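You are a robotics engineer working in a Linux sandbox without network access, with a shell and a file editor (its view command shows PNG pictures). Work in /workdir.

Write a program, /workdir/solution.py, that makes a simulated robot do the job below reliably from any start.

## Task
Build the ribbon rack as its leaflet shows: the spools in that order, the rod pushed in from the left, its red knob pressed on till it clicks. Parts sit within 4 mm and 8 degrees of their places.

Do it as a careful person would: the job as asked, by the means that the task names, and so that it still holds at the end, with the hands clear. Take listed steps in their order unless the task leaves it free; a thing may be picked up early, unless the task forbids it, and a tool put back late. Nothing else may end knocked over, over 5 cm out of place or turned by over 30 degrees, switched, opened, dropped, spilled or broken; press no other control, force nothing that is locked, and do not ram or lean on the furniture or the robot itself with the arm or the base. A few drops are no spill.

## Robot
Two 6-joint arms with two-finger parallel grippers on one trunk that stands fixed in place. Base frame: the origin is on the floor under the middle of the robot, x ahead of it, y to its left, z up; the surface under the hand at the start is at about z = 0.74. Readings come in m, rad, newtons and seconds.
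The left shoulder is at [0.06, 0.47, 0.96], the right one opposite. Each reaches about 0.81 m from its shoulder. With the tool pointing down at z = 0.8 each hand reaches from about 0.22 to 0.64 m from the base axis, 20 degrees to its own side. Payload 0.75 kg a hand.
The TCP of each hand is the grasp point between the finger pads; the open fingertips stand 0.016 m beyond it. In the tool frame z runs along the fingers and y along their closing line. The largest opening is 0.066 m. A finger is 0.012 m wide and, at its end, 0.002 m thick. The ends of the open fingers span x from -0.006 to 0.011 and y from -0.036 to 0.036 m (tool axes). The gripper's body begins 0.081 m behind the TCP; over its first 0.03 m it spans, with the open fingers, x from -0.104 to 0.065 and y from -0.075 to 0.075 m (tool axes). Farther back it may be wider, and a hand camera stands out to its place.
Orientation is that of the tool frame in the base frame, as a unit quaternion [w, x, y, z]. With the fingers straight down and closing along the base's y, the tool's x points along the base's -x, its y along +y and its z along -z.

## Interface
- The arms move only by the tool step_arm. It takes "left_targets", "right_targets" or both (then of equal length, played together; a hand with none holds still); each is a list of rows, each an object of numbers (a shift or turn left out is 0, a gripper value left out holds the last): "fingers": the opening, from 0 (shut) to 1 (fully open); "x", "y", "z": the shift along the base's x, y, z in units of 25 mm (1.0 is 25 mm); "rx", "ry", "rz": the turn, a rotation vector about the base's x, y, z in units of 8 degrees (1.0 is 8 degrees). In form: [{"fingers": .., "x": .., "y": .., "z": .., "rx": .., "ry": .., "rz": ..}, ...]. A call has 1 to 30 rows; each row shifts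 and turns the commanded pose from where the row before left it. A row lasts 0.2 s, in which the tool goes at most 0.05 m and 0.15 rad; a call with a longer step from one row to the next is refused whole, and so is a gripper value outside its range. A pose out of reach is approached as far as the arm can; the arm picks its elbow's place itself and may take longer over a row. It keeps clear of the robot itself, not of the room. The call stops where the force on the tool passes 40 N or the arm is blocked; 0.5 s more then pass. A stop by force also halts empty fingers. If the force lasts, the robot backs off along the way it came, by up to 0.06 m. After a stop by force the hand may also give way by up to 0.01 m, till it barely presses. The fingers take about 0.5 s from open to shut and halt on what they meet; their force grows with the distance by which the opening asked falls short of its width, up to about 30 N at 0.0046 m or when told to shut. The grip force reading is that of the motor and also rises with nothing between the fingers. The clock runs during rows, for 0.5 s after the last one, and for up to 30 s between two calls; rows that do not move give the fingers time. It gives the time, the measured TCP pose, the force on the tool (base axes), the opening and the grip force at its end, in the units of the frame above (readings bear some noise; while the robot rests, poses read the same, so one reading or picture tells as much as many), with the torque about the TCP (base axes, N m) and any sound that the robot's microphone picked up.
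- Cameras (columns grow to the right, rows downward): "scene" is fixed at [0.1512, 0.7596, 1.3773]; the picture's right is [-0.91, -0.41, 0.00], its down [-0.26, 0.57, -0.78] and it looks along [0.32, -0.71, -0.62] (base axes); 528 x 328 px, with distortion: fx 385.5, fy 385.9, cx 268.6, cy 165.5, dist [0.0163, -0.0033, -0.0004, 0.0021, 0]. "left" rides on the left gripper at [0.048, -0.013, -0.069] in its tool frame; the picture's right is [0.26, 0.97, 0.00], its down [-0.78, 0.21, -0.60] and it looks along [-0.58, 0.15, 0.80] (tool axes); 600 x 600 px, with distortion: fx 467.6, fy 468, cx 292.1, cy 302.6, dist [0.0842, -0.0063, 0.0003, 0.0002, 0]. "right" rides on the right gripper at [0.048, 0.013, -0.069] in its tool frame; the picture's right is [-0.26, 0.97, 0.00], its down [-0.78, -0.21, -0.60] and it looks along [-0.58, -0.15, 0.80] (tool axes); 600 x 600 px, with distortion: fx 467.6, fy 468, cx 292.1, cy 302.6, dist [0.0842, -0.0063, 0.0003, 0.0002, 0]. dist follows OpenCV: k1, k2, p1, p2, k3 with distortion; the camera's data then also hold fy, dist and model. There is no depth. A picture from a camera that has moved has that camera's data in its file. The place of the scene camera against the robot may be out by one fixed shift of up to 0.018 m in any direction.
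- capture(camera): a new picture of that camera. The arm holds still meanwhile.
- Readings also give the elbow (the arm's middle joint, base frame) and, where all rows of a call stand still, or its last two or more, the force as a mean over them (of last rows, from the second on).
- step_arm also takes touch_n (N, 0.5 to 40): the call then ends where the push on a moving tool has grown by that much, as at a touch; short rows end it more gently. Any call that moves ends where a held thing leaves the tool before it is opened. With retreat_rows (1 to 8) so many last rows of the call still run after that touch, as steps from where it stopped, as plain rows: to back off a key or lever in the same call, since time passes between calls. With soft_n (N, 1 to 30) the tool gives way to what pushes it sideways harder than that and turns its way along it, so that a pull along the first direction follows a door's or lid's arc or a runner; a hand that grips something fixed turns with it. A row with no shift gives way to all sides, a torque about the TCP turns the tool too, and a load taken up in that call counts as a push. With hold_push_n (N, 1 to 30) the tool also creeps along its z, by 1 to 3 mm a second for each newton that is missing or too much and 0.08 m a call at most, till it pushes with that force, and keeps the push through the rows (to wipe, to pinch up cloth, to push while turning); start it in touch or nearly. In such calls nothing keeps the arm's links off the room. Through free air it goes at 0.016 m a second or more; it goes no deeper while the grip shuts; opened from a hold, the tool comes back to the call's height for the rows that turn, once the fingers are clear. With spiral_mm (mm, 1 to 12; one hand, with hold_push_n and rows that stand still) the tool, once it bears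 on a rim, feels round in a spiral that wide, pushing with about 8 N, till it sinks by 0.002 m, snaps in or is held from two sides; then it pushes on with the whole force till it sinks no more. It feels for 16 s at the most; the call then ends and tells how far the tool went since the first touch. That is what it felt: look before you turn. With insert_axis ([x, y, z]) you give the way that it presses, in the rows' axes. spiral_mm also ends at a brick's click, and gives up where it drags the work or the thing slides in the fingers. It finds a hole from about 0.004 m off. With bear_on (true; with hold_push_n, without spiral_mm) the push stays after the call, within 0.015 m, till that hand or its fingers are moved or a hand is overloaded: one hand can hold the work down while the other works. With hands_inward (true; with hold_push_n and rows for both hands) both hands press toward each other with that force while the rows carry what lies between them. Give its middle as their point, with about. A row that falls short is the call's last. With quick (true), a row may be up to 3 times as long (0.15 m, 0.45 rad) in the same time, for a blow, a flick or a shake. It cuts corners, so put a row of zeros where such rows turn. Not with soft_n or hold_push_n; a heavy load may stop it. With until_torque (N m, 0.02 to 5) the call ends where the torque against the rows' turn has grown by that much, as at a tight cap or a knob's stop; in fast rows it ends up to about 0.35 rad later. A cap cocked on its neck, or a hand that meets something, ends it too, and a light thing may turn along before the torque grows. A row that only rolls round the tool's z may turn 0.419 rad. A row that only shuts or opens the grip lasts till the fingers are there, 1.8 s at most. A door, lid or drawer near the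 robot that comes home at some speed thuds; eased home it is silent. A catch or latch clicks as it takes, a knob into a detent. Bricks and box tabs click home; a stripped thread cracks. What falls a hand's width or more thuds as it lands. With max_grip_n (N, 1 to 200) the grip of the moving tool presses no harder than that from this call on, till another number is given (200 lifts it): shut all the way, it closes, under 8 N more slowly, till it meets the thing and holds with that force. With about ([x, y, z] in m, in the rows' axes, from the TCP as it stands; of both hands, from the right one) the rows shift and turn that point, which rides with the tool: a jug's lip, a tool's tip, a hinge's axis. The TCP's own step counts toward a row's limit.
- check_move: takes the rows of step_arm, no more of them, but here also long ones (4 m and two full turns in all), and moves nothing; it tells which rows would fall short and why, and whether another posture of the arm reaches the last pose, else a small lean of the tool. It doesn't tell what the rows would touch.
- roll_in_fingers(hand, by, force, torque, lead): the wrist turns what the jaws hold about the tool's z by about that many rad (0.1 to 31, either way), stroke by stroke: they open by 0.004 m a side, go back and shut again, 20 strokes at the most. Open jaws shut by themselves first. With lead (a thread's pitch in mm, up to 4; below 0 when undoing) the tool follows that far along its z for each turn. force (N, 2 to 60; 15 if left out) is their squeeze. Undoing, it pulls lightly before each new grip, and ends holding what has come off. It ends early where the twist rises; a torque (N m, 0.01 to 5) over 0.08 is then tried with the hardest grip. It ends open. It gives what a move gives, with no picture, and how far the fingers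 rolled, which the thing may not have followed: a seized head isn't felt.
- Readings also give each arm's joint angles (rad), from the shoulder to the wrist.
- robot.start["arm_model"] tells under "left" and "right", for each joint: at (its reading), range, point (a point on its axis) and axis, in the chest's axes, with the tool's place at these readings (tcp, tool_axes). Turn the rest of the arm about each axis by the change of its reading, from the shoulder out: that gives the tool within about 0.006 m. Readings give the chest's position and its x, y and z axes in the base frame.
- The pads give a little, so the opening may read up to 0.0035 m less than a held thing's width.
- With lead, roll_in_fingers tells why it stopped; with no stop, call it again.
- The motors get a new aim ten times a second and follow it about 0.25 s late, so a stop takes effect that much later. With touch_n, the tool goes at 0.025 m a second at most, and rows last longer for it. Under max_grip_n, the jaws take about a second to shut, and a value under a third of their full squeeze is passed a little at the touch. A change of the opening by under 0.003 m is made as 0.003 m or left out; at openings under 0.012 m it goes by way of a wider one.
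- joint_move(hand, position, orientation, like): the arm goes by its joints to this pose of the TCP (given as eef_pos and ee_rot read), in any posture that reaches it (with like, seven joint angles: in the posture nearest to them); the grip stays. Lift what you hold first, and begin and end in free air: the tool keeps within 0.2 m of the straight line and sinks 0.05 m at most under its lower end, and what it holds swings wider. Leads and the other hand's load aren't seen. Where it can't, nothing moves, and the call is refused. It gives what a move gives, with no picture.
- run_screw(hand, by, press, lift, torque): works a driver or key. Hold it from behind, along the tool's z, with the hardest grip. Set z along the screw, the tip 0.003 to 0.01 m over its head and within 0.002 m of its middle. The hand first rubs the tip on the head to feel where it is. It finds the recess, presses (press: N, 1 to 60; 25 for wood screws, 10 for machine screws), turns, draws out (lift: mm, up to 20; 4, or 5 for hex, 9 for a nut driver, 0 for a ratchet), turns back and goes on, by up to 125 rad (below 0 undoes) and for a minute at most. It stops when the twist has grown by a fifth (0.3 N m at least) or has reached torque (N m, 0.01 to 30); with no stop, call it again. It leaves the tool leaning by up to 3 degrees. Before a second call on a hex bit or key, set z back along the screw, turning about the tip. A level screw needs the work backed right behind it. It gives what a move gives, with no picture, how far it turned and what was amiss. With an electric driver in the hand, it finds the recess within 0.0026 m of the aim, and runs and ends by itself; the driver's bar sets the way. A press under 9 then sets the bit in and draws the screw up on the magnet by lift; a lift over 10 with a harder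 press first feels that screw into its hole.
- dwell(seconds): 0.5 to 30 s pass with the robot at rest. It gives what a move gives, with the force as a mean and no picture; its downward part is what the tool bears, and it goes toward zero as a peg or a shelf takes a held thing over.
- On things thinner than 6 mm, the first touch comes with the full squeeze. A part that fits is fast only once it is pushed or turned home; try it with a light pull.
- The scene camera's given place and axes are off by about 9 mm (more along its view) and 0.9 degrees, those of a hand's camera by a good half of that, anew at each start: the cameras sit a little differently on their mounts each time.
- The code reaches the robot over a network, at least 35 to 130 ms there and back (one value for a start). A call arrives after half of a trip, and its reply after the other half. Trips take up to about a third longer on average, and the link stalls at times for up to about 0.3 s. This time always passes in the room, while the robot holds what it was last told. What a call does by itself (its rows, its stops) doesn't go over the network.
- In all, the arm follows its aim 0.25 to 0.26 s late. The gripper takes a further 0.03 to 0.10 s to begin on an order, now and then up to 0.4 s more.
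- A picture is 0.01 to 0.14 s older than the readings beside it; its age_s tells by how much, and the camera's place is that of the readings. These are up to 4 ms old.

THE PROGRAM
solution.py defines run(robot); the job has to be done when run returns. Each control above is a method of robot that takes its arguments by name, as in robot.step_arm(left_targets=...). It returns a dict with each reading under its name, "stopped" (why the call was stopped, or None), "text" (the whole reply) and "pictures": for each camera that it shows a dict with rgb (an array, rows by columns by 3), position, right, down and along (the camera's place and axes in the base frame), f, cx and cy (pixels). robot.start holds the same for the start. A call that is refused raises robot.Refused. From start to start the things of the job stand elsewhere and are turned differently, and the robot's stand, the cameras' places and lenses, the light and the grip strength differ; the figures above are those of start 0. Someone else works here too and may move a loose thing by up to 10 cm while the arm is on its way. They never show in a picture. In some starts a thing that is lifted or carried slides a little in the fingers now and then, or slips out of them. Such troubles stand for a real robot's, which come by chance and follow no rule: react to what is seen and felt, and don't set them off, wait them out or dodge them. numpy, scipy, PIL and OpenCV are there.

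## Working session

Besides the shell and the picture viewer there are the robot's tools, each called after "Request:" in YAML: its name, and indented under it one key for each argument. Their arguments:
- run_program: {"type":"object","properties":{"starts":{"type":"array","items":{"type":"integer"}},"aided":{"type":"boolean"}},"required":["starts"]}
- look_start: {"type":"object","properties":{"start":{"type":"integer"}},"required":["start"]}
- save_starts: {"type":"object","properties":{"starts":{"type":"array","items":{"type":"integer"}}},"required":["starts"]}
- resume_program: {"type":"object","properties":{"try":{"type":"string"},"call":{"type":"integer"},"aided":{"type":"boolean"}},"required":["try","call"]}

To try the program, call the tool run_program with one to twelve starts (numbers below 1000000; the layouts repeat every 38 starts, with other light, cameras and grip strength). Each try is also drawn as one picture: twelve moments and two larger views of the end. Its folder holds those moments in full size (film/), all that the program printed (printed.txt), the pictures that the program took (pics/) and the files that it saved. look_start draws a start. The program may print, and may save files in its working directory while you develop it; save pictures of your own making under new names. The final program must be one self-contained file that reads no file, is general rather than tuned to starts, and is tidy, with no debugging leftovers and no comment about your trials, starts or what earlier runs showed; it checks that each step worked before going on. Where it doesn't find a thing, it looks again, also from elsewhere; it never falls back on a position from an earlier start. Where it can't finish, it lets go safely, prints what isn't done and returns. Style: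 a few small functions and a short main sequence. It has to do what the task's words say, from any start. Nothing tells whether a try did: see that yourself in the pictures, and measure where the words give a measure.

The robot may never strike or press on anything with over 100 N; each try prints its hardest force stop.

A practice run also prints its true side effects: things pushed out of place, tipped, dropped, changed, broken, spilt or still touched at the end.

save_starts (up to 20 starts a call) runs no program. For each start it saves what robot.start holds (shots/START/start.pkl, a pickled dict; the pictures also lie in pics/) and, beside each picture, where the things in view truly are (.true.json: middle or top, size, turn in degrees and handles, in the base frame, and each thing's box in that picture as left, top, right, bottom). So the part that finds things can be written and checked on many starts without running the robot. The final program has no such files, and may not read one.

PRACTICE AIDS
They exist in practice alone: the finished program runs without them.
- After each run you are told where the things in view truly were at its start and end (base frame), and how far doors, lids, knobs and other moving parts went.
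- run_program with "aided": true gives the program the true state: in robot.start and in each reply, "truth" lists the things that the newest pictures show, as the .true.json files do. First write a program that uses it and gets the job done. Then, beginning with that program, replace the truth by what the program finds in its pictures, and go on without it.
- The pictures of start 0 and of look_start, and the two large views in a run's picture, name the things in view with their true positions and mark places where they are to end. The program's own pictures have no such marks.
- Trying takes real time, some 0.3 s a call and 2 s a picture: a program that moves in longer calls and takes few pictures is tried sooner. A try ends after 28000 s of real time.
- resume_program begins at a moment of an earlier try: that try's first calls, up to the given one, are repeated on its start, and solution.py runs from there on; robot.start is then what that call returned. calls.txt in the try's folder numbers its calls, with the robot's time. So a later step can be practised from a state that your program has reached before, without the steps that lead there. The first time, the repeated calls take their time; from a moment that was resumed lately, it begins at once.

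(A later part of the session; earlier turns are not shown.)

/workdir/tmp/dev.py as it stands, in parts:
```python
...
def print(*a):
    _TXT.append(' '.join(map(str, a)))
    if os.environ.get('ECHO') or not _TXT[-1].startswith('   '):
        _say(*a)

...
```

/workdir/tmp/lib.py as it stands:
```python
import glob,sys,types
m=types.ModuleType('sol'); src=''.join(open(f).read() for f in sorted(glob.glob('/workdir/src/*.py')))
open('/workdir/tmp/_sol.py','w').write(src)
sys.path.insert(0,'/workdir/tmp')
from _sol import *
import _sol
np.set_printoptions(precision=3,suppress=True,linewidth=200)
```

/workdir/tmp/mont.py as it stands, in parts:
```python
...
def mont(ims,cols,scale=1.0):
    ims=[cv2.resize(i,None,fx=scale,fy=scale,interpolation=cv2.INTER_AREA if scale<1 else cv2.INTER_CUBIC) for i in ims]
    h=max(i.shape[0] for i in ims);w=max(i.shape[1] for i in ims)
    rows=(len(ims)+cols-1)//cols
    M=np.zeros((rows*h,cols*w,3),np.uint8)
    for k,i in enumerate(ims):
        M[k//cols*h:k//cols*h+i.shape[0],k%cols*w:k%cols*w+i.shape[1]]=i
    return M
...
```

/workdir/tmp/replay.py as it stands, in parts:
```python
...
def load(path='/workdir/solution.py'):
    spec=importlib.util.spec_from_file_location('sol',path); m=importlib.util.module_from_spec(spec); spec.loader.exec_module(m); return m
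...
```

```bash
cd /workdir; cat src/f_bench.py src/g_plan.py
```

```text
# ---------------------------------------------------------------- the parts on the table

# Where to look for a missing part: distance ahead, distance to either side of the base, and heading.
SWEEP = [(0.28, 0.05, 90), (0.42, 0.22, 0), (0.27, 0.25, 90), (0.57, 0.12, 0), (0.42, 0.04, 0), (0.42, 0.36, 0),
         (0.56, 0.28, 45)]


class Part(Frame):
    """A part rides on a hand while it is held and on the base once it is fitted."""

    def __init__(self, belief, name, kind, colour, place=None):
        super().__init__(belief)
        self.name, self.kind, self.colour, self.place = name, kind, colour, place
        self.holder, self.handled, self.missed, self.seated = None, False, False, False

    def loosen(self, spread):
        """A round part's roll about its own axis is left as it is."""
        keep = np.array([1, 1, 1, 1, self.kind.keeps != (0, 1, 0) and self.kind.keeps != (0, 2, 0), 1])
        super().loosen(spread * keep * keep[:, None])

    def slide(self, mm, degrees):
        """Allows for the part having slid and turned on what it rests on."""
        self.loosen(doubt(self.pose, pose(self.pose[:3, 3]), (mm, mm, 0), (0, 0, degrees)))

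    def middle(self):
        corners = self.kind.shape.corners
        return carry(self.pose, (corners.min(0) + corners.max(0))[None] / 2)[0]

    def rests(self):
        upright, *others = self.kind.rests
        if self.kind.nest and not self.handled:
            upright = shift(z=4) @ upright
        return [upright] + others * (self.handled or self.missed)

    def nested(self):
        return self.kind.nest and not self.handled and abs(self.local[2, 1]) < 0.5

    def suppose(self, T, mm, degrees):
        """Takes it that the part rests at T, give or take a slide and a turn."""
        self.local = T
        height, tilt = (1.5, 2.5) if self.nested() else (0.4, 0.3)
        self.reset(None, T, doubt(T, pose(T[:3, 3]), (mm, mm, height), (tilt, tilt, degrees)))
        if self.nested():
            self.holder = T

    def forget(self):
        self.parent, self.local, self.seated = None, None, False
        if not self.handled:
            self.holder = None

    def lies_at(self, T, mm):
        """Whether neither the part's middle nor its ends are farther than this from where a pose has them."""
        miss = inv(T) @ self.pose
        return max(norm(miss[:3, 3]), self.kind.misturn(miss) * self.kind.length / 2) < mm * MM


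def levelled(T, rest):
    """The pose nearest to T that rests on the table in a given way."""
    R = T[:3, :3] @ rest[:3, :3].T
    return pose(T[:3, 3] * (1, 1, 0), spin('z', np.arctan2(R[1, 0] - R[0, 1], R[0, 0] + R[1, 1]))) @ rest


def heading_of(direction):
    return np.arctan2(direction[1], direction[0]) / DEG


def overlap(part, T, other, U):
    return other.kind.shape.holds(carry(inv(U) @ T, part.kind.shape.points), 8 * MM).mean() > 0.3


class Bench:
    """Both arms, the base and the parts, and the looking that keeps their poses up to date."""

    def __init__(self, robot):
        self.robot, self.belief = robot, Belief(5 + len(STEPS))
        self.left, self.right = self.arms = [Arm(robot, self.belief, side) for side in SIDES]
        self.base = Part(self.belief, 'base', BASE, 'blue')
        self.parts = [Part(self.belief, *step) for step in STEPS]
        self.bare = np.zeros(GRID.shape[:2], bool)

    def known(self, but=None):
        return [part for part in [self.base] + self.parts if part is not but and part.local is not None
                and (part.parent is not self.base or self.base.local is not None)]

    def fitted(self):
        return [part for part in self.parts if part.parent is self.base]

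    def obstacles(self, but=None):
        holders = [(part.kind.nest, part.holder) for part in self.parts if part.holder is not None]
        return [(part.kind.shape, part.pose) for part in self.known(but)] + holders

    def fit(self, arm, view, shape, colour, guess, slopes, spread=0, screens=()):
        """Fits a shape that is expected at a pose in the camera's frame; also gives the filter's update."""
        prior = slopes @ self.belief.spread @ slopes.T + spread + doubt(guess, guess, 0.2, 0.15)
        fit = Fit(view, shape, colour, guess, prior, [(other, inv(arm.camera.pose) @ T) for other, T in screens])
        step = between(guess, fit.pose)
        if step @ inv(prior) @ step > 60:
            fit.match = fit.outline = 0
        return fit, lambda: self.belief.update(slopes, prior, step, fit.spread)

    def fit_fingers(self, arm, view):
        fit, update = self.fit(arm, view, finger_shape(arm.opening, -34), 'black', *arm.seen_by(arm.camera))
        if fit.outline > 0.3:
            update()

    def fit_part(self, arm, view, part):
        screens = self.obstacles(part) + [(finger_shape(arm.opening), arm.pose)]
        return self.fit(arm, view, part.kind.shape, part.colour, *part.seen_by(arm.camera), screens=screens)

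    def observe(self, arm, view, part, least=0.55):
        """Refines a part's pose from a view. Gives the fit, with a match of 0 if the view doesn't bear it out."""
        fit, update = self.fit_part(arm, view, part)
        if fit.match < least or fit.share < 0.12:
            fit.match = 0
            return fit
        update()
        if part.nested():
            part.holder = part.pose
        return fit

    def discover(self, arm, view, parts):
        """Looks for parts anywhere in a view. Where several guesses fit one patch, the best has it."""
        guesses, claimed = [], [(part, part.pose) for part in self.known() if part not in parts]
        for part in parts:
            for rest in part.rests():
                for T in candidates(view, arm.camera.pose, part.kind, part.colour, rest):
                    part.suppose(T, 40, 30)
                    fit = self.fit_part(arm, view, part)[0]
                    if fit.outline > 0.6 and fit.apart > 0.6 and fit.share > 0.3:
                        guesses.append((fit, part, levelled(arm.camera.pose @ fit.pose, rest)))
            part.forget()
        for fit, part, T in sorted(guesses, key=lambda guess: -guess[0].outline - guess[0].detail):
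            if part.local is None and not any(other.colour == part.colour and overlap(part, T, other, U)
                                              for other, U in claimed):
                claimed.append((part, T))
                part.suppose(T, 40, 10)
                if fit.share < 0.5 or not self.observe(arm, view, part, 0.6).match:
                    part.forget()

    def scan(self, arm, view):
        """Refines what is known, looks for what is not, and notes where the table is bare."""
        for part in self.known():
            fit = self.observe(arm, view, part)
            if not fit.match and fit.share > 0.6 and part.parent is None and part is not self.base:
                part.forget()
        for group in ([self.base], self.parts):
            self.discover(arm, view, [part for part in group if part.local is None])
        self.note_bare(arm, view)

    def note_bare(self, arm, view):
        self.bare |= view.from_above(view.shows('table'), arm.camera.pose, TABLE) > 0.9

    def use(self, arm):
        """Makes room for an arm to work."""
        for other in self.arms:
            if other is not arm:
                other.park()

    def peer(self, arm, *args, **options):
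        T = arm.vantage(*args, **options)
        self.use(arm)
        arm.travel(T)
        return arm.look()

    def nearer(self, point):
        """The arm to look at a point with; near the middle, the one that is out already."""
        return max(self.arms, key=lambda arm: point[1] * arm.sign - 0.12 * arm.parked)

    def search(self, wanted, points, distance=0.38):
        """Looks at one point after another till the wanted parts are found."""
        for x, y, heading in points:
            if all(part.local is not None for part in wanted):
                return
            point = np.array([x, y, TABLE])
            arm = self.nearer(point)
            with suppress(Trouble):
                self.scan(arm, self.peer(arm, point, distance, heading, either_way=True))

    def surroundings(self):
        y = 0.05 if self.base.local is None else self.base.pose[1, 3]
        return [(x, y + side * aside, heading) for x, aside, heading in SWEEP for side in (-1, 1)]

    def locate(self, part):
        """Finds a part afresh, in a view that is centred on it."""
        long = part.kind in (BAR, ROD)
        distance = 0.19 + part.kind.length / 2
        for attempt in range(4):
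            self.search([part], self.surroundings())
            if part.local is None:
                part.missed = True
                break
            point, arm = part.middle(), self.nearer(part.middle())
            heading = heading_of(part.pose[:, 1]) if long else -20 * arm.sign
            view = self.peer(arm, point, distance, heading + (0, 0, 40, -40)[attempt], either_way=True)
            part.forget()
            self.scan(arm, view)
            if part.local is None:
                self.search([part], [(*point[:2], 0), (*point[:2], 90)])
            elif norm(part.middle() - point) < 0.025 and (part.kind is not KNOB or self.orient_knob(arm, part)):
                return
        raise Trouble(f'the {part.name} was not found')

    def orient_knob(self, arm, knob):
        """Looks at an end of the knob to tell which one has the hole."""
        view = self.peer(arm, knob.middle(), 0.2, heading_of(knob.pose[:, 1]), tilt=10, either_way=True)
        knob.forget()
        self.discover(arm, view, [knob])
        if knob.local is None:
            return False
        T = inv(arm.camera.pose) @ knob.pose
        facing = unit(inv(T)[:3, 3])[1]
        middle, rim = (sample(view.log[..., 0], view.pixels(carry(T, np.array(ring) * MM))).mean()
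                       for ring in (lathe([(10 * np.sign(facing), radius)], 12) for radius in (1.5, 7.8)))
        if (middle < rim - 0.2) != (facing > 0):
            knob.suppose(knob.pose @ turn('z', 180), 3, 5)
        return abs(facing) > 0.35

    def survey(self):
        """Calibrates both arms on their own fingers and on the base, and looks round."""
        for arm in self.arms:
            view = View(self.robot.start['pictures'][arm.side])
            self.fit_fingers(arm, view)
            self.scan(arm, view)
        self.search([self.base], [(0.45, y, 0) for y in (0.05, -0.1, 0.2, -0.25)])
        self.locate(self.base)
        for arm in sorted(self.arms, key=lambda arm: arm.parked):
            middle = self.base.middle()
            for offset, distance, heading in [((0, 0), 0.26, -70), ((-0.03, 0.22), 0.36, 0), ((-0.16, 0.08), 0.38, -75)]:
                with suppress(Trouble):
                    point = middle + (offset[0], offset[1] * arm.sign, 0)
                    self.scan(arm, self.peer(arm, point, distance, heading * arm.sign))


# ---------------------------------------------------------------- choosing arm, grip and where to set down

PLAY = 8 * MM            # how much wider than a part the fingers open round it
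FINGERS = np.r_[finger_shape(0).corners, finger_shape(0).points[::9]]
BODY = MM * np.array(box(np.linspace(-104, 65, 5), np.linspace(-75, 75, 5), [-81]) + box((-104, 65), (-75, 75), [-111])
                     + box((30, 72), (-35, 0, 35), [-55]))


def cells(points):
    index = np.clip(np.rint((points[..., :2] - GRID[0, 0]) / CELL).astype(int), 0, np.array(GRID.shape[:2]) - 1)
    return index[..., 0], index[..., 1]


def widened(image, mm):
    return cv2.dilate(np.float32(image), cv2.getStructuringElement(cv2.MORPH_ELLIPSE, (2 * round(mm * MM / CELL) + 1,) * 2))


class Relief:
    """The heights of all that a hand must keep off while it handles a part."""

    def __init__(self, bench, part):
        self.known = self.heights(bench.obstacles(part))
        explained = widened(np.maximum(self.known, self.heights([(part.kind.shape, part.pose)])) > TABLE + MM, 35)
        strange = widened(-widened(bench.bare + explained > 0, 3), 6) == 0
        self.known[GRID[..., 0] < 0.181] = 0.85    # the robot's own platform
        self.wary = np.maximum(widened(self.known, 5), strange * (TABLE + 0.085))
        self.free = widened((self.known > TABLE + MM) | (widened(bench.bare, 3) == 0), 15) == 0

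    @staticmethod
    def heights(things):
        heights = np.full(GRID.shape[:2], TABLE, np.float32)
        for corners in sorted((carry(T, solid) for shape, T in things for solid in shape.solids), key=lambda c: c[:, 2].max()):
            paint(heights, [(corners[:, :2] - GRID[0, 0])[:, ::-1] / CELL], corners[:, 2].max())
        return heights

    def effort(self, arm, kind, places, allowed=True):
        """The cost of each of a kind's grips on a part at each of some places; infinite if it cannot be taken."""
        cost = np.full((len(places), len(kind.grips)), np.inf)
        usable = np.flatnonzero(allowed & ((places[0] @ kind.grips)[:, 2, 2] < -np.cos(52 * DEG)))
        T = places[:, None] @ kind.grips[usable]
        tilt, lean = np.arcsin(-T[..., 2, 0]) / DEG, np.arcsin(T[..., 2, 1]) / DEG
        value = arm.strain(T) + ((tilt - kind.tilt) / 25) ** 2 + (lean / 15) ** 2 + 1.5 * (kind.widths[usable] > 0.04)
        able = np.nonzero(np.isfinite(value))
        apart = (kind.widths[usable][able[1], None, None] + PLAY) / 2 * np.sign(FINGERS) * (0, 1, 0)
        points = np.concatenate([carry(T[able], FINGERS + apart), carry(T[able], BODY)], 1)
        touches, nears = ((points[..., 2] < heights[cells(points)]).any(1) for heights in (self.known, self.wary))
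        value[able] += np.where(touches, np.inf, 2.0 * nears)
        cost[:, usable] = value
        return cost

    def spots(self, kind):
        """Poses between the arms in which a part can be set down."""
        x, y, yaw = np.mgrid[250:480:30, -160:260:30, 0:360:15].reshape(3, -1)
        poses = pose(np.c_[x, y, 0 * x] * MM) @ turn('z', yaw) @ kind.rests[0]
        return poses[self.free[cells(carry(poses, kind.shape.points[::8]))].all(1)]


class Leg:
    """One arm's carrying of a part: to a spot on the table, or into the rack if there is no spot."""

    def __init__(self, cost, bench, part, arm, take, leave, spot=None):
        self.cost, self.base, self.part, self.arm, self.take, self.spot = cost, bench.base, part, arm, take, spot
        self.twin = part.kind.grips[leave] @ inv(part.kind.grips[take])

    def goal(self):
        return self.base.pose @ self.part.place if self.spot is None else self.spot

    def tool(self, x=0, y=0, z=0):
        """The tool's pose that brings the part to an offset from its goal, turned whichever way suits the grip."""
        return self.goal() @ shift(x, y, z) @ self.twin @ inv(self.part.local)

    def miss(self):
        """How far the part is off its goal, in mm along the goal's axes."""
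        return between(self.goal(), self.part.pose)[:3] / MM


def plan(bench, part):
    """The next leg of the easiest way to get a part into the rack."""
    kind, relief, goal = part.kind, Relief(bench, part), bench.base.pose @ part.place
    take, fit, legs = {}, {}, []
    for arm in bench.arms:
        take[arm] = relief.effort(arm, kind, part.pose[None])[0]
        fit[arm] = relief.effort(arm, kind, goal[None], kind.final & (arm.side in kind.fitters))[0]
        fit[arm] += arm.strain(goal @ shift(*kind.entry) @ kind.grips) / 2
        costs = take[arm][:, None] + kind.unlike + fit[arm]
        legs.append(Leg(costs.min(), bench, part, arm, *np.unravel_index(costs.argmin(), costs.shape)))
    spots = relief.spots(kind) if min(leg.cost for leg in legs) > 4 else []
    if len(spots):
        onward = np.inf
        for arm in bench.arms:
            finish = (kind.unlike + fit[arm]).min(1)
            onward = np.minimum(onward, (relief.effort(arm, kind, spots, np.isfinite(finish)) + finish).min(1))
        for arm in bench.arms:
            fetch = take[arm][:, None] + kind.unlike
            costs = fetch.min(0) + relief.effort(arm, kind, spots, np.isfinite(fetch.min(0))) + onward[:, None] + 3
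            spot, leave = np.unravel_index(costs.argmin(), costs.shape)
            legs.append(Leg(costs.min(), bench, part, arm, fetch[:, leave].argmin(), leave, spots[spot]))
    leg = min(legs, key=lambda leg: leg.cost)
    if leg.cost == np.inf:
        raise Trouble(f'no hand can get at the {part.name}')
    return leg


def plan_rest(bench, arm):
    """The leg that lays an arm's load on the table again."""
    part, relief = arm.load, Relief(bench, arm.load)
    spots = relief.spots(part.kind)
    costs = relief.effort(arm, part.kind, spots, part.kind.unlike[arm.hold] == 0) if len(spots) else np.array(np.inf)
    if costs.min() == np.inf:
        raise Trouble(f'there is no room to lay the {part.name} down')
    spot, leave = np.unravel_index(costs.argmin(), costs.shape)
    return Leg(costs.min(), bench, part, arm, arm.hold, leave, spots[spot])
```

```bash
cd /workdir; cat src/h_act.py src/i_main.py; cat tmp/dev.py; cat mk.sh
```

```text
# ---------------------------------------------------------------- handling

def follow_rack(bench, arm, view):
    """Updates the rack's pose from a view; tells whether any of it was seen where it is believed to be."""
    bench.base.slide(0.7, 0.3)
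    return any([bench.observe(arm, view, part).match for part in [bench.base] + bench.fitted()])


def sight(bench, arm, part, mm, degrees):
    """Takes a picture to check and refine where a resting part is."""
    view = arm.look()
    bench.note_bare(arm, view)
    if part.parent is None:
        bench.observe(arm, view, bench.base)
    else:
        follow_rack(bench, arm, view)
    part.slide(mm, degrees)
    if not bench.observe(arm, view, part).match:
        raise Trouble(f'the {part.name} is not where it was expected')


def sight_load(bench, part, watcher=None):
    """Takes a picture to check how a part sits in the hand; tells whether the rack showed where it should."""
    arm = watcher or part.parent
    view = arm.look()
    seen = follow_rack(bench, arm, view)
    for mm, degrees in [(1, 2), (4, 8)]:
        part.loosen(doubt(part.local, PAD, (mm, 0.1, mm), (0.2, degrees, 0.2)))
        if bench.observe(arm, view, part).match:
            break
    return seen


def grasp(bench, arm, part, index):
    """Closes a hand on a part, guided by two pictures on the way."""
    grip, width = part.kind.grips[index], part.kind.widths[index]
    arm.travel(part.pose @ grip @ shift(z=-75))
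    sight(bench, arm, part, 5, 5)
    arm.glide(part.pose @ grip @ shift(z=-30), opening=width + PLAY)
    sight(bench, arm, part, 1, 1)
    arm.feed(part.pose @ grip, -arm.pose[:3, 2])
    arm.grip(0)
    print('   gripped', arm.opening, (between(part.pose @ grip, arm.pose) * ([1e3] * 3 + [57.3] * 3)).round(1))
    if not -0.004 < arm.opening - width < 0.002:
        raise Trouble(f'the {part.name} was not gripped')
    part.attach(arm)
    part.loosen(doubt(part.local, PAD, (0.5, 2, 0.7), (2, 1, 2)))
    part.tie(arm, inv(grip), doubt(part.local, PAD, (20, 0.3, 20), (1.5, 20, 1)))
    arm.load, arm.hold, part.handled = part, index, True


def withdraw(arm):
    """Eases off, opens the fingers a little and draws them back."""
    arm.load = None
    arm.glide(arm.pose)
    arm.grip(arm.opening + PLAY)
    arm.glide(arm.pose @ shift(z=-20), speed=6)
    arm.glide(arm.pose @ shift(z=-55), opening=WIDEST)


def leave(bench, part):
    """Lets go of a part that is in its place in the rack."""
    arm = part.parent
    part.reset(bench.base, part.place, doubt(part.place, part.place, 1, 1.5))
    withdraw(arm)


def set_down(bench, leg):
    """Lowers the load onto the table."""
    arm, part = leg.arm, leg.part
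    arm.travel(leg.tool(z=30))
    sight_load(bench, part)
    arm.glide(leg.tool(z=6))
    arm.glide(leg.tool(z=-2), speed=4, touching=True)
    print('   down', leg.miss().round(1))
    part.suppose(leg.spot, 3, 3)
    withdraw(arm)
    sight(bench, arm, part, 1, 1)


def fetch(bench, part):
    """Takes a part with the hand that is to fit it, by way of the table if that hand cannot reach it."""
    if part.parent is None:
        bench.locate(part)
    for _ in range(3):
        leg = plan(bench, part)
        print('   leg', part.name, leg.arm.side, round(leg.cost, 1), leg.spot is not None)
        bench.use(leg.arm)
        grasp(bench, leg.arm, part, leg.take)
        leg.arm.glide(shift(z=30) @ leg.arm.pose, speed=8)
        if leg.spot is None:
            return leg
        set_down(bench, leg)
    raise Trouble(f'the {part.name} could not be passed to the hand that fits it')


def approach(bench, leg, *offset):
    """Carries the load to an offset from its place. If the rack has been moved, it is looked for."""
    for _ in range(3):
        bench.use(leg.arm)
        leg.arm.travel(leg.tool(*offset))
        if sight_load(bench, leg.part):
            return
        bench.locate(bench.base)
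    raise Trouble('the rack is not where it was expected')


# ---------------------------------------------------------------- fitting

def put(bench, leg):
    """Lowers a plate, the bar or a spool into its place."""
    arm, part, rim = leg.arm, leg.part, leg.part.kind.entry[2]
    for _ in range(4):
        approach(bench, leg, 0, 0, rim + 50)
        arm.glide(leg.tool(z=rim + 16))
        sight_load(bench, part)
        up = leg.goal()[:3, 2]
        if arm.feed(leg.tool(z=-2), up, rim + 2, part.local) > 6:
            print('held up', part.name, leg.miss().round(1))
            arm.feel(up)
            arm.feed(leg.tool(z=-2), up, rim + 2, part.local)
        sight_load(bench, part)
        print('   down', leg.miss().round(1))
        if part.lies_at(leg.goal(), 3):
            return leave(bench, part)
        print('not seated', part.name, leg.miss().round(1))
        arm.glide(shift(z=rim) @ arm.pose, speed=6)
    raise Trouble(f'the {part.name} does not go into its place')


def watch(bench, leg, y):
    """Turns the right hand's camera on the rod's way, y mm left of its head's place."""
    bench.right.travel(bench.right.vantage((leg.goal() @ shift(y=y))[:3, 3], 0.33, 45, tilt=15))


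def advance(bench, leg, out):
    """Pushes the rod on through one hole, till its head is so many mm out. A tip that catches shoves the rack."""
    for rise in (0.5, -1, 2):
        leg.arm.glide(leg.tool(y=out, z=rise), speed=5)
        bench.base.slide(4, 1)
        sight_load(bench, leg.part, bench.right)
        print('   out', out, leg.miss().round(1), _err(bench.base))
        if leg.miss()[1] < out + 6:
            return
        print('rod caught', out, leg.miss().round(1))
        leg.arm.glide(leg.tool(y=out + 20), speed=5)
    raise Trouble('the rod catches on its way')


def thread(bench, leg):
    """Pushes the rod in from the left, hole by hole, while the other hand's camera watches."""
    arm, rod, entry = leg.arm, leg.part, ROD.entry[1]
    approach(bench, leg, 0, entry + 32, 6)
    watch(bench, leg, 20)
    for gap in (24, 16):
        sight_load(bench, rod, bench.right)
        bench.observe(arm, arm.look(), rod, least=0.3)
        arm.glide(leg.tool(y=entry + gap))
    sight_load(bench, rod, bench.right)
    arm.feed(leg.tool(y=entry + 2, z=0.5), leg.goal()[:3, 1], tip=rod.local @ shift(y=-201))
    print('   entry', (between(leg.goal(), rod.pose @ shift(y=-201)) * ([1e3] * 3 + [57.3] * 3)).round(1))
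    try:
        for out in (180, 154):
            advance(bench, leg, out)
        watch(bench, leg, -80)
        for out in (118, 82, 46, 10, -1):
            advance(bench, leg, out)
    except Trouble:
        arm.glide(leg.tool(y=entry + 15), speed=6)
        raise
    leave(bench, rod)


def squeeze(bench, starts, force):
    """Both hands press toward each other along the rod with a force; gives how much nearer they have come."""
    def closed():
        return (starts[0] - starts[1] - bench.left.pose + bench.right.pose)[:3, 3] @ way

    way = bench.base.pose[:3, 1]
    rows = [arm.rows([arm.joints(pose(-arm.sign * way * closed() / 2) @ start) + arm.give(-arm.sign * way * force)])
            for arm, start in zip(bench.arms, starts)]
    left, right = (some + [{}] * (max(map(len, rows)) - len(some)) for some in rows)
    reply = bench.robot.step_arm(left_targets=left, right_targets=right)
    for arm in bench.arms:
        arm.take_in(reply, touching=True)
    print('   squeeze', force, [((a.pose - s)[:3, 3] * 1e3).round(1) for a, s in zip(bench.arms, starts)], round(closed() * 1e3, 1), reply.get('heard'))
    if reply['stopped']:
        raise Trouble(f'the arms stopped: {reply["stopped"]}')
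    return closed()


def click(bench):
    """Presses harder step by step till the knob is heard to click, then tries it with a light pull."""
    starts = [arm.pose for arm in bench.arms]
    for force in range(2, 27, 2):
        squeeze(bench, starts, force)
        if 'snap' in bench.right.heard or 'click' in bench.right.heard:
            eased_off, pulled, _ = (squeeze(bench, starts, force) for force in (0, -3, 0))
            return eased_off - pulled < 3 * MM
    squeeze(bench, starts, 0)
    return False


def press(bench, leg):
    """Presses the knob onto the rod's tip while the left hand holds the rod's head."""
    arm, knob, rod, entry = leg.arm, leg.part, bench.parts[-2], KNOB.entry[1]
    approach(bench, leg, 0, entry - 35, 8)
    grasp(bench, bench.left, rod, Relief(bench, rod).effort(bench.left, ROD, rod.pose[None], ROD.final).argmin())
    try:
        for rise in (0.8, 1.5, 0):
            arm.glide(leg.tool(y=entry - 15), speed=6)
            sight_load(bench, knob)
            arm.heard = ''
            arm.feed(leg.tool(y=-3, z=rise), -leg.goal()[:3, 1], -entry - 3, knob.local)
            print('   on', leg.miss().round(1))
            if click(bench):
                return leave(bench, knob)
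            print('no click')
        raise Trouble('the knob does not click')
    except Trouble:
        arm.glide(leg.tool(y=entry - 15), speed=6)
        raise
    finally:
        leave(bench, rod)


# ---------------------------------------------------------------- the job

def verify(bench):
    """Looks at the rack, from more sides if need be, till each of its parts has been seen in its place."""
    doubtful, seen = bench.fitted(), set()
    for arm, aside, heading in [(None, 0, 0), (bench.left, 0.05, -60), (bench.right, -0.05, 60), (None, 0, -30)]:
        point = bench.base.middle() + (0, aside, 0)
        arm = arm or bench.nearer(point)
        view = bench.peer(arm, point, 0.27, heading)
        bench.base.slide(2, 1)
        if not bench.observe(arm, view, bench.base).match:
            bench.locate(bench.base)
            continue
        for part in doubtful:
            part.loosen(doubt(part.local, part.local, 1, 1.5))
            part.seated = False
            if bench.observe(arm, view, part).match:
                seen.add(part)
                part.seated = part.lies_at(bench.base.pose @ part.place, 3.5)
        doubtful = [part for part in doubtful if not part.seated]
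        if not doubtful:
            return
    for part in set(doubtful) - seen:
        part.forget()
    raise Trouble('not in place: ' + ', '.join(part.name for part in doubtful))


def recover(bench):
    """After a failed step, lays down what a hand still holds and draws the fingers back."""
    for arm in bench.arms:
        with suppress(Trouble):
            arm.send([{}])
            if arm.load and arm.opening > arm.load.kind.widths[arm.hold] - 4 * MM:
                bench.use(arm)
                set_down(bench, plan_rest(bench, arm))
        if arm.load:
            arm.load.forget()
        if arm.opening < WIDEST - 5 * MM:
            with suppress(Trouble):
                withdraw(arm)


def build(bench):
    """Takes the leaflet's steps that are still open, in their order."""
    if bench.base.local is None:
        bench.survey()
    for part in bench.parts:
        if not part.seated:
            {ROD: thread, KNOB: press}.get(part.kind, put)(bench, fetch(bench, part))
            verify(bench)


def run(robot):
    bench = Bench(robot)
    for _ in range(8):
        try:
            build(bench)
            break
        except (Trouble, robot.Refused) as trouble:
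            print('Trouble:', trouble)
            recover(bench)
    for arm in bench.arms:
        with suppress(Trouble):
            arm.park()
    missing = [part.name for part in bench.parts if not part.seated]
    print('Not fitted: ' + ', '.join(missing) if missing else 'The rack is built.')


# ================================================================ development harness
import pickle, time, os
np.set_printoptions(precision=2, suppress=True, linewidth=220)
_LOG = []
_say = print
_TXT = []


def print(*a):
    _TXT.append(' '.join(map(str, a)))
    if os.environ.get('ECHO') or not _TXT[-1].startswith('   '):
        _say(*a)

_STATE = dict(n=0, clock=0, truth=[], t0=time.time())


class _Robot:
    def __init__(s, r):
        s.r, s.start, s.Refused = r, r.start, r.Refused
        _LOG.append(('start', {}, s.strip(r.start)))

    def strip(s, reply):
        out = {k: v for k, v in reply.items() if k != 'pictures'}
        out['pictures'] = {c: {**p, 'rgb': cv2.imencode('.png', p['rgb'])[1]} for c, p in reply.get('pictures', {}).items() if c != 'scene'}
        return out

    def __getattr__(s, name):
        def call(**kw):
            reply = getattr(s.r, name)(**kw)
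            _LOG.append((name, kw, s.strip(reply)))
            _STATE['clock'] = reply.get('clock', _STATE['clock'])
            if reply.get('truth') is not None and name == 'capture':
                _STATE['truth'] = reply['truth']
            if reply.get('stopped') or 'out of reach' in reply['text'] or reply.get('heard'):
                print('!!', len(_LOG) - 1, name, reply.get('stopped'), [l for l in reply['text'].split('\n') if not l.startswith(('left', 'right', 'chest', 'clock'))])
            return reply
        return call


_CENTRE = {id(BASE): ((0, 0, 22), 'ribbon rack base'), id(PLATE): ((-18.5, 0, -12), 'end plate'), id(BAR): ((0, 0, 0), 'measuring bar'),
           id(SPOOL): ((0, 0, 0), 'ribbon spool'), id(ROD): ((0, -96, 0), 'ribbon rod'), id(KNOB): ((0, 0, 0), 'rod knob')}


def _err(part):
    if part.local is None:
        return ''
    c, name = _CENTRE[id(part.kind)]
    p = carry(part.pose, np.array([c]) * MM)[0]
    ts = [t for t in _STATE['truth'] if t['name'] == name]
    y = part.pose[:3, 1]
    out = 'at %s yaw %.1f' % ((p * 1e3).round(1), np.degrees(np.arctan2(y[1], y[0])))
    if ts:
        t = min(ts, key=lambda t: norm(t['centre'] - p))
        out += ' ERR %s (yaw %s tilt %s)' % (((p - t['centre']) * 1e3).round(1), t['yaw'], t['tilt'])
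    return out


def _draw(view):
    if not hasattr(view, 'im'):
        view.im = np.clip(view.rgb[..., ::-1] * (215 / np.percentile(view.rgb, 97)), 0, 255).astype(np.uint8).copy()
    return view.im


_view_init = View.__init__
_VIEWS = []


def _view(self, picture):
    _view_init(self, picture)
    self.n = len(_LOG) - 1
    self.tag = ''
    _flush()
    _VIEWS.append(self)


def _flush():
    while _VIEWS:
        v = _VIEWS.pop()
        im = _draw(v)[::-1, ::-1].copy()
        cv2.putText(im, f'{v.n} {v.tag}', (4, 18), 0, 0.55, (255, 255, 255), 1)
        cv2.imwrite(f'ov_{_STATE["n"]:03d}.jpg', im, [cv2.IMWRITE_JPEG_QUALITY, 88])
        _STATE['n'] += 1


View.__init__ = _view
_fit_init = Fit.__init__
_LAST = {}


def _fit(self, view, shape, colour, guess, spread, screens=()):
    t = time.time()
    _fit_init(self, view, shape, colour, guess, spread, screens)
    _LAST.update(fit=self, match=self.outline, guess=guess, dt=time.time() - t)
    if self.share and (_STATE.get('draw') or colour == 'black'):
        e = Edges(view, shape, self.pose, screens)
        col = (0, 255, 0) if self.match > 0.65 else (0, 255, 255) if self.match > 0.4 else (0, 0, 255)
        for u in e.pixels:
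            cv2.circle(_draw(view), tuple(np.round(u * 8).astype(int)), 5, col, -1, cv2.LINE_AA, 3)
    if colour == 'black':
        print('   fingers match %.2f' % self.match, between(guess, self.pose) * ([1e3] * 3 + [57.3] * 3))


Fit.__init__ = _fit
_observe = Bench.observe


def _obs(self, arm, view, part, *a, **k):
    _STATE['draw'] = 1
    ok = _observe(self, arm, view, part, *a, **k)
    _STATE['draw'] = 0
    f = _LAST['fit']
    if f.share:
        view.tag += f'{part.name.split()[0]}:{_LAST["match"]:.2f} '
        print('   ov%d #%d %s %-16s %s m %.2f d %.2f sh %.2f step %s %s' % (_STATE['n'], view.n, arm.side[0], part.name, 'ok' if ok.match else 'NO', _LAST['match'], f.detail, f.share,
              (between(_LAST['guess'], f.pose) * ([1e3] * 3 + [57.3] * 3)).round(1), _err(part)))
    return ok


Bench.observe = _obs


def _trace(name, show=lambda *a, **k: ''):
    f = globals()[name]

    def g(*a, **k):
        print('   == %s #%d t=%.0f %s' % (name, len(_LOG) - 1, _STATE['clock'], show(*a, **k)))
        return f(*a, **k)
    globals()[name] = g


def _tilt(T):
    return 'tcp %s yaw %.0f tilt %.0f lean %.0f' % ((T[:3, 3] * 1e3).round(0), heading_of(-T[:3, 0]), -np.arcsin(T[2, 0]) / DEG, np.arcsin(T[2, 1]) / DEG)


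_trace('grasp', lambda b, arm, part, i, *a: f'{arm.side} {part.name} w {part.kind.widths[i]} ' + _tilt(part.pose @ part.kind.grips[i]))
_trace('verify')
_trace('recover')
for _n in ('put', 'set_down', 'thread', 'press'):
    if _n in globals():
        _trace(_n, lambda b, leg: f'{leg.arm.side} {leg.part.name} ' + _tilt(leg.tool()))
_run = run


def run(robot):
    try:
        _run(_Robot(robot))
    finally:
        _flush()
        open('log.txt', 'w').write('\n'.join(_TXT) + '\n')
        pickle.dump(_LOG, open('log.pkl', 'wb'))
        print('calls', len(_LOG), 'clock', _STATE['clock'], 'real', round(time.time() - _STATE['t0']), 'cpu', round(time.process_time()))


def _frames(b):
    return [b.left, b.right, b.left.camera, b.right.camera, b.base] + b.parts


def _dump(b):
    fs = _frames(b)
    state = [{k: (('frame', fs.index(v)) if isinstance(v, Frame) else v) for k, v in f.__dict__.items()
              if k not in ('belief', 'robot', 'kind', 'block', 'place')} for f in fs]
    pickle.dump(dict(frames=state, spread=b.belief.spread, bare=b.bare, start=_LOG[0][2], offset=_OFF[0]), open('ck_%03d.pkl' % (len(_LOG) - 1 + _OFF[0]), 'wb'))


def _restore(b):
    d = pickle.load(open(RESUME, 'rb'))
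    fs = _frames(b)
    for f, s in zip(fs, d['frames']):
        f.__dict__.update({k: fs[v[1]] if isinstance(v, tuple) and v[:1] == ('frame',) else v for k, v in s.items()})
    b.belief.spread[:], b.bare = d['spread'], d['bare']


_OFF = [0]
RESUME = globals().get('RESUME')
if RESUME:
    Bench.survey = _restore
    _OFF[0] = int(RESUME[-7:-4])
    _robot_init = _Robot.__init__

    def _ri(s, r):
        st = pickle.load(open(RESUME, 'rb'))['start']
        s.r, s.Refused = r, r.Refused
        s.start = {**st, 'pictures': {c: {**p, 'rgb': cv2.imdecode(p['rgb'], 1)} for c, p in st['pictures'].items()}}
        _LOG.append(('start', {}, st))
    _Robot.__init__ = _ri
_locate = Bench.locate


def _loc(b, part):
    print('   == locate #%d t=%.0f %s' % (len(_LOG) - 1, _STATE['clock'], part.name))
    _dump(b)
    return _locate(b, part)


Bench.locate = _loc
#!/bin/bash
# usage: mk.sh [extra main]  -> dev build
cd /workdir; cat src/*.py $1 tmp/dev.py > solution.py; python3 -m py_compile solution.py && wc -l solution.py
```

```bash
cd /workdir; cat tmp/ds.py; cat tmp/replay.py; cat tmp/ed.py; cat tmp/ov.py tmp/cl.py; ls runs; ls tmp/rp | head; nproc; ls shots | wc -l; ls runs/021_start13 | head -50
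```

```text
"""ds.py: discovery statistics: replays the first calls of runs, printing all guesses"""
import sys,pickle,numpy as np,os
sys.path.insert(0,'/workdir/tmp')
import replay
out=[]
for run in sys.argv[1:]:
    m=replay.load(); m._flush=lambda:m._VIEWS.clear(); m._dump=lambda b:0
    L=pickle.load(open(run+'/log.pkl','rb'))
    truth={(t['name'],tuple(t['centre'])) for n,k,r in L[:18] for t in r.get('truth') or []}
    fp=m.Bench.fit_part; dis=m.Bench.discover; on=[0]
    def fit_part(s,arm,view,part):
        r=fp(s,arm,view,part); f=r[0]
        if sys._getframe(1).f_code.co_name=='discover' and f.outline>0.5 and f.apart>0.5 and f.share>0.3:
            c,name=m._CENTRE[id(part.kind)]; p=m.carry(arm.camera.pose@f.pose,np.array([c])*1e-3)[0]
            d=min([np.linalg.norm(p-t[1]) for t in truth if t[0]==name]+[9])
            out.append((name,d<0.02,round(f.outline,2),round(f.detail,2),round(f.apart,2),round(f.share,2),run[-7:],view.n,p.round(2)[:2].tolist()))
        return r
    m.Bench.fit_part=fit_part
    try:
        b=m.Bench(m._Robot(replay.R(L[:18]))); b.survey()
    except replay.End: pass
pickle.dump(out,open('/workdir/tmp/ds.pkl','wb'))
for name in sorted({o[0] for o in out}):
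    for ok in (True,False):
        v=sorted({(round(o[2]+o[3],2),)+o[2:6] for o in out if o[0]==name and o[1]==ok},reverse=True)
        print(name,ok,len(v),' '.join('%.2f+%.2f/%.1f'%(x[1],x[2],x[4]) for x in v[:22]))
"""replay.py RUN [solution]: runs the program on the recorded replies, in /workdir/tmp/rp"""
import sys,pickle,cv2,os,glob,importlib.util,numpy as np
class Refused(Exception): pass
class End(BaseException): pass
def dec(r):
    r=dict(r); r['pictures']={c:{**p,'rgb':cv2.imdecode(p['rgb'],1)} for c,p in r.get('pictures',{}).items()}; return r
class R:
    Refused=Refused
    def __init__(s,L): s.L=L; s.i=0; s.start=dec(L[0][2])
    def __getattr__(s,name):
        def call(**kw):
            if name=='capture':
                j=s.i+1
                while j<len(s.L) and s.L[j][0]!='capture': j+=1
                if j>=len(s.L): raise End()
                if s.L[j][1]!=kw: print('CAMERA MISMATCH at',j); raise End()
                s.i=j; return dec(s.L[j][2])
            if s.i+1>=len(s.L): raise End()
            if s.L[s.i+1][0]=='capture':
                j=s.i
                while s.L[j][0]=='capture': j-=1
                return dec(s.L[j][2])
            s.i+=1; return dec(s.L[s.i][2])
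        return call
def load(path='/workdir/solution.py'):
    spec=importlib.util.spec_from_file_location('sol',path); m=importlib.util.module_from_spec(spec); spec.loader.exec_module(m); return m
if __name__=='__main__':
    L=pickle.load(open(sys.argv[1]+'/log.pkl','rb'))
    m=load(*map(os.path.abspath,sys.argv[2:3]))
    os.makedirs('/workdir/tmp/rp',exist_ok=True); os.chdir('/workdir/tmp/rp')
    for f in glob.glob('ov_*'): os.remove(f)
    try: m.run(R(L))
    except End: print('end of log')
def sub(f,a,b):
    f='/workdir/'+f if not f.startswith('/') else f
    s=open(f).read(); assert s.count(a)==1,(f,a,s.count(a)); open(f,'w').write(s.replace(a,b))
def cut(f,a,b,new):
    f='/workdir/'+f
    s=open(f).read(); i=s.index(a); j=s.index(b,i+1) if b else len(s); open(f,'w').write(s[:i]+new+s[j:])
import sys,cv2,glob
sys.path.insert(0,'/workdir/tmp')
from mont import mont
idx=eval(sys.argv[2]); cols=int(sys.argv[3]) if len(sys.argv)>3 else 4; sc=float(sys.argv[4]) if len(sys.argv)>4 else 0.65
ims=[cv2.imread(f'{sys.argv[1]}/ov_{i:03d}.jpg') for i in idx]
cv2.imwrite('/workdir/tmp/a.png',mont([i for i in ims if i is not None],cols,sc))
from lib import *
import pickle
from mont import mont
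PAL=np.array([(150,200,220),(40,130,230),(20,50,110),(255,255,255),(0,0,0),(230,180,120),(130,130,0),(160,40,110),(200,150,255),(0,220,255),(0,0,220)],np.uint8)
def pair(p):
    v=View(p); return [v.rgb[::-1,::-1,::-1],PAL[v.classes][::-1,::-1]]
if __name__=='__main__':
    import sys
    from replay import dec
    ims=[]
    if sys.argv[1]=='shots':
        for s,h in eval(sys.argv[2]): ims+=pair(pickle.load(open(f'/workdir/shots/{s}/start.pkl','rb'))['pictures'][h])
    else:
        L=pickle.load(open(sys.argv[1]+'/log.pkl','rb'))
        for i in eval(sys.argv[2]): ims+=pair(list(dec(L[i][2])['pictures'].values())[0])
    cv2.imwrite('/workdir/tmp/b.png',mont(ims,4,float(sys.argv[3]) if len(sys.argv)>3 else 0.65))
002_start1
004_start1
005_start1
006_start8
007_start8
008_start12
008_start3
009_start8
010_start8
011_start12
011_start3
011_start7
011_start8
012_start4
013_start4
014_start4
015_start4
016_start4
017_start1
017_start2
017_start3
018_start2
019_start2
020_start4
021_start0
021_start1
021_start13
021_start2
021_start5
021_start8
022_start13
ck_000.pkl
ck_016.pkl
ck_077.pkl
ck_111.pkl
ck_152.pkl
ck_211.pkl
ck_245.pkl
ck_276.pkl
ck_310.pkl
ck_356.pkl
2
38
calls.txt
ck_000.pkl
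ck_016.pkl
ck_092.pkl
ck_137.pkl
ck_162.pkl
ck_188.pkl
ck_215.pkl
ck_245.pkl
ck_303.pkl
ck_355.pkl
ck_407.pkl
ck_459.pkl
ck_500.pkl
ck_557.pkl
ck_609.pkl
film
film.png
log.pkl
log.txt
ov_000.jpg
ov_001.jpg
ov_002.jpg
ov_003.jpg
ov_004.jpg
ov_005.jpg
ov_006.jpg
ov_007.jpg
ov_008.jpg
ov_009.jpg
ov_010.jpg
ov_011.jpg
ov_012.jpg
ov_013.jpg
ov_014.jpg
ov_015.jpg
ov_016.jpg
ov_017.jpg
ov_018.jpg
ov_019.jpg
ov_020.jpg
ov_021.jpg
ov_022.jpg
ov_023.jpg
ov_024.jpg
ov_025.jpg
ov_026.jpg
ov_027.jpg
ov_028.jpg
ov_029.jpg
```

View /workdir/start0/pics/000_scene.png

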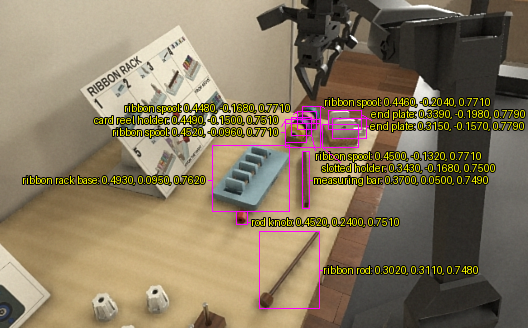

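```bash
cd /workdir; ls shots/0 shots/0/pics 2>/dev/null; cat tmp/mont.py; python3 - <<'E'
import json,glob
f=glob.glob('/workdir/shots/0/**/*scene*.true.json',recursive=True)[0]
d=json.load(open(f))
print(type(d)); 
for t in (d if isinstance(d,list) else d.get('things',d)): print(t)
E
ls tmp | tr '\n' ' '
```

```text
shots/0:
pics
start.pkl

shots/0/pics:
000_left.json
000_left.png
000_left.true.json
000_right.json
000_right.png
000_right.true.json
000_scene.json
000_scene.png
000_scene.true.json
import sys,cv2,numpy as np
def mont(ims,cols,scale=1.0):
    ims=[cv2.resize(i,None,fx=scale,fy=scale,interpolation=cv2.INTER_AREA if scale<1 else cv2.INTER_CUBIC) for i in ims]
    h=max(i.shape[0] for i in ims);w=max(i.shape[1] for i in ims)
    rows=(len(ims)+cols-1)//cols
    M=np.zeros((rows*h,cols*w,3),np.uint8)
    for k,i in enumerate(ims):
        M[k//cols*h:k//cols*h+i.shape[0],k%cols*w:k%cols*w+i.shape[1]]=i
    return M
if __name__=='__main__':
    out,cols,scale=sys.argv[1],int(sys.argv[2]),float(sys.argv[3])
    cv2.imwrite(out,mont([cv2.imread(f) for f in sys.argv[4:]],cols,scale))
<class 'dict'>
{'name': 'end plate', 'centre': [0.315, -0.157, 0.779], 'size': [0.01, 0.093, 0.07], 'yaw': -60.0, 'tilt': 0, 'foot_top_z': [0.744, 0.814], 'box': [332, 118, 366, 138]}
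{'name': 'end plate', 'centre': [0.339, -0.198, 0.779], 'size': [0.01, 0.093, 0.07], 'yaw': -60.0, 'tilt': 0, 'foot_top_z': [0.744, 0.814], 'box': [328, 110, 361, 129]}
{'name': 'measuring bar', 'centre': [0.37, 0.05, 0.749], 'size': [0.2, 0.01, 0.018], 'yaw': 111.0, 'tilt': 0, 'foot_top_z': [0.74, 0.758], 'box': [302, 151, 309, 208]}
{'name': 'ribbon spool', 'centre': [0.448, -0.168, 0.771], 'size': [0.053, 0.053, 0.02], 'yaw': 177.0, 'tilt': 90, 'foot_top_z': [0.744, 0.797], 'box': [297, 111, 316, 129]}
{'name': 'ribbon spool', 'centre': [0.452, -0.096, 0.771], 'size': [0.053, 0.053, 0.02], 'yaw': 177.0, 'tilt': 90, 'foot_top_z': [0.744, 0.797], 'box': [285, 123, 306, 142]}
{'name': 'ribbon spool', 'centre': [0.446, -0.204, 0.771], 'size': [0.053, 0.053, 0.02], 'yaw': 177.0, 'tilt': 90, 'foot_top_z': [0.744, 0.797], 'box': [302, 106, 320, 123]}
{'name': 'ribbon spool', 'centre': [0.45, -0.132, 0.771], 'size': [0.053, 0.053, 0.02], 'yaw': 177.0, 'tilt': 90, 'foot_top_z': [0.744, 0.797], 'box': [291, 117, 311, 135]}
{'name': 'ribbon rod', 'centre': [0.302, 0.311, 0.748], 'size': [0.022, 0.022, 0.21], 'yaw': 82.0, 'tilt': 92, 'foot_top_z': [0.733, 0.763], 'box': [259, 231, 319, 308]}
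{'name': 'rod knob', 'centre': [0.452, 0.24, 0.751], 'size': [0.022, 0.022, 0.02], 'yaw': 175.0, 'tilt': 90, 'foot_top_z': [0.74, 0.762], 'box': [236, 211, 247, 224]}
{'name': 'slotted holder', 'centre': [0.343, -0.168, 0.75], 'size': [0.09, 0.08, 0.02], 'yaw': -60.0, 'tilt': 0, 'foot_top_z': [0.74, 0.76], 'box': [322, 124, 358, 147]}
{'name': 'card reel holder', 'centre': [0.449, -0.15, 0.751], 'size': [0.14, 0.05, 0.022], 'yaw': -93.0, 'tilt': 0, 'foot_top_z': [0.74, 0.762], 'box': [285, 119, 320, 147]}
{'name': 'ribbon rack base', 'centre': [0.493, 0.095, 0.762], 'size': [0.216, 0.116, 0.044], 'yaw': -90.0, 'tilt': 0, 'foot_top_z': [0.74, 0.784], 'box': [212, 145, 289, 211]}
_sol.py a.png armfit.py b.png b1.png b2.png base_cal.pkl basefit.py basefit2.py chk.py cl.py cls.py col.py dev.py dims.py dims2.py ds.pkl ds.py e1.py e2.py e3.py ed.py f1.py fingfit.py fr.py k2.py kin.py knob.png kp.py lib.py main_a.py main_b.py main_exp.py main_f.py main_k.py main_r.py main_survey.py mont.py ov.py plate.png platefit.py replay.py rod.png rp shapes.py show.py spool.png src_v1 st.py t1.py t2.py tab.py vis.py xlib.py xlib2.py zoom.py 
```

Request:
save_starts:
  starts: [900001,900002,900003,900004,900005,900006,900007,900008,900009,900010,900011,900012]

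```text
shots/900001: start.pkl, pics/000_scene.true.json, pics/000_right.true.json, pics/000_left.true.json
shots/900002: start.pkl, pics/000_scene.true.json, pics/000_right.true.json, pics/000_left.true.json
shots/900003: start.pkl, pics/000_scene.true.json, pics/000_right.true.json, pics/000_left.true.json
shots/900004: start.pkl, pics/000_scene.true.json, pics/000_right.true.json, pics/000_left.true.json
shots/900005: start.pkl, pics/000_scene.true.json, pics/000_right.true.json, pics/000_left.true.json
shots/900006: start.pkl, pics/000_scene.true.json, pics/000_right.true.json, pics/000_left.true.json
shots/900007: start.pkl, pics/000_scene.true.json, pics/000_right.true.json, pics/000_left.true.json
shots/900008: start.pkl, pics/000_scene.true.json, pics/000_right.true.json, pics/000_left.true.json
shots/900009: start.pkl, pics/000_scene.true.json, pics/000_right.true.json, pics/000_left.true.json
shots/900010: start.pkl, pics/000_scene.true.json, pics/000_right.true.json, pics/000_left.true.json
shots/900011: start.pkl, pics/000_scene.true.json, pics/000_right.true.json, pics/000_left.true.json
shots/900012: start.pkl, pics/000_scene.true.json, pics/000_right.true.json, pics/000_left.true.json
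```

```bash
cd /workdir; cat > tmp/lf.py <<'E'
import json,cv2,numpy as np,sys
sys.path.insert(0,'/workdir/tmp')
from mont import mont
ims=[]
for s in eval(sys.argv[1]):
    p=f'/workdir/shots/{s}/pics/000_scene'
    im=cv2.imread(p+'.png'); c=json.load(open(p+'.json')); d=json.load(open(p+'.true.json'))
    th=d if isinstance(d,list) else d['things']
    b=[t for t in th if t['name']=='ribbon rack base'][0]['centre']
    P=np.array([0.70,b[1]-0.05,0.90])-np.array(c['position'])
    u=np.array([P@c['right'],P@c['down']])/(P@c['along'])*c['f']+(c['cx'],c['cy'])
    x,y=int(u[0]),int(u[1])
    im=cv2.copyMakeBorder(im,100,100,100,100,0)
    ims.append(im[y+100-80:y+100+70,x+100-70:x+100+90])
cv2.imwrite('/workdir/tmp/a.png',mont(ims,4,2.4))
E
python3 tmp/lf.py "range(900001,900013)"
```

```text
(no output)
```

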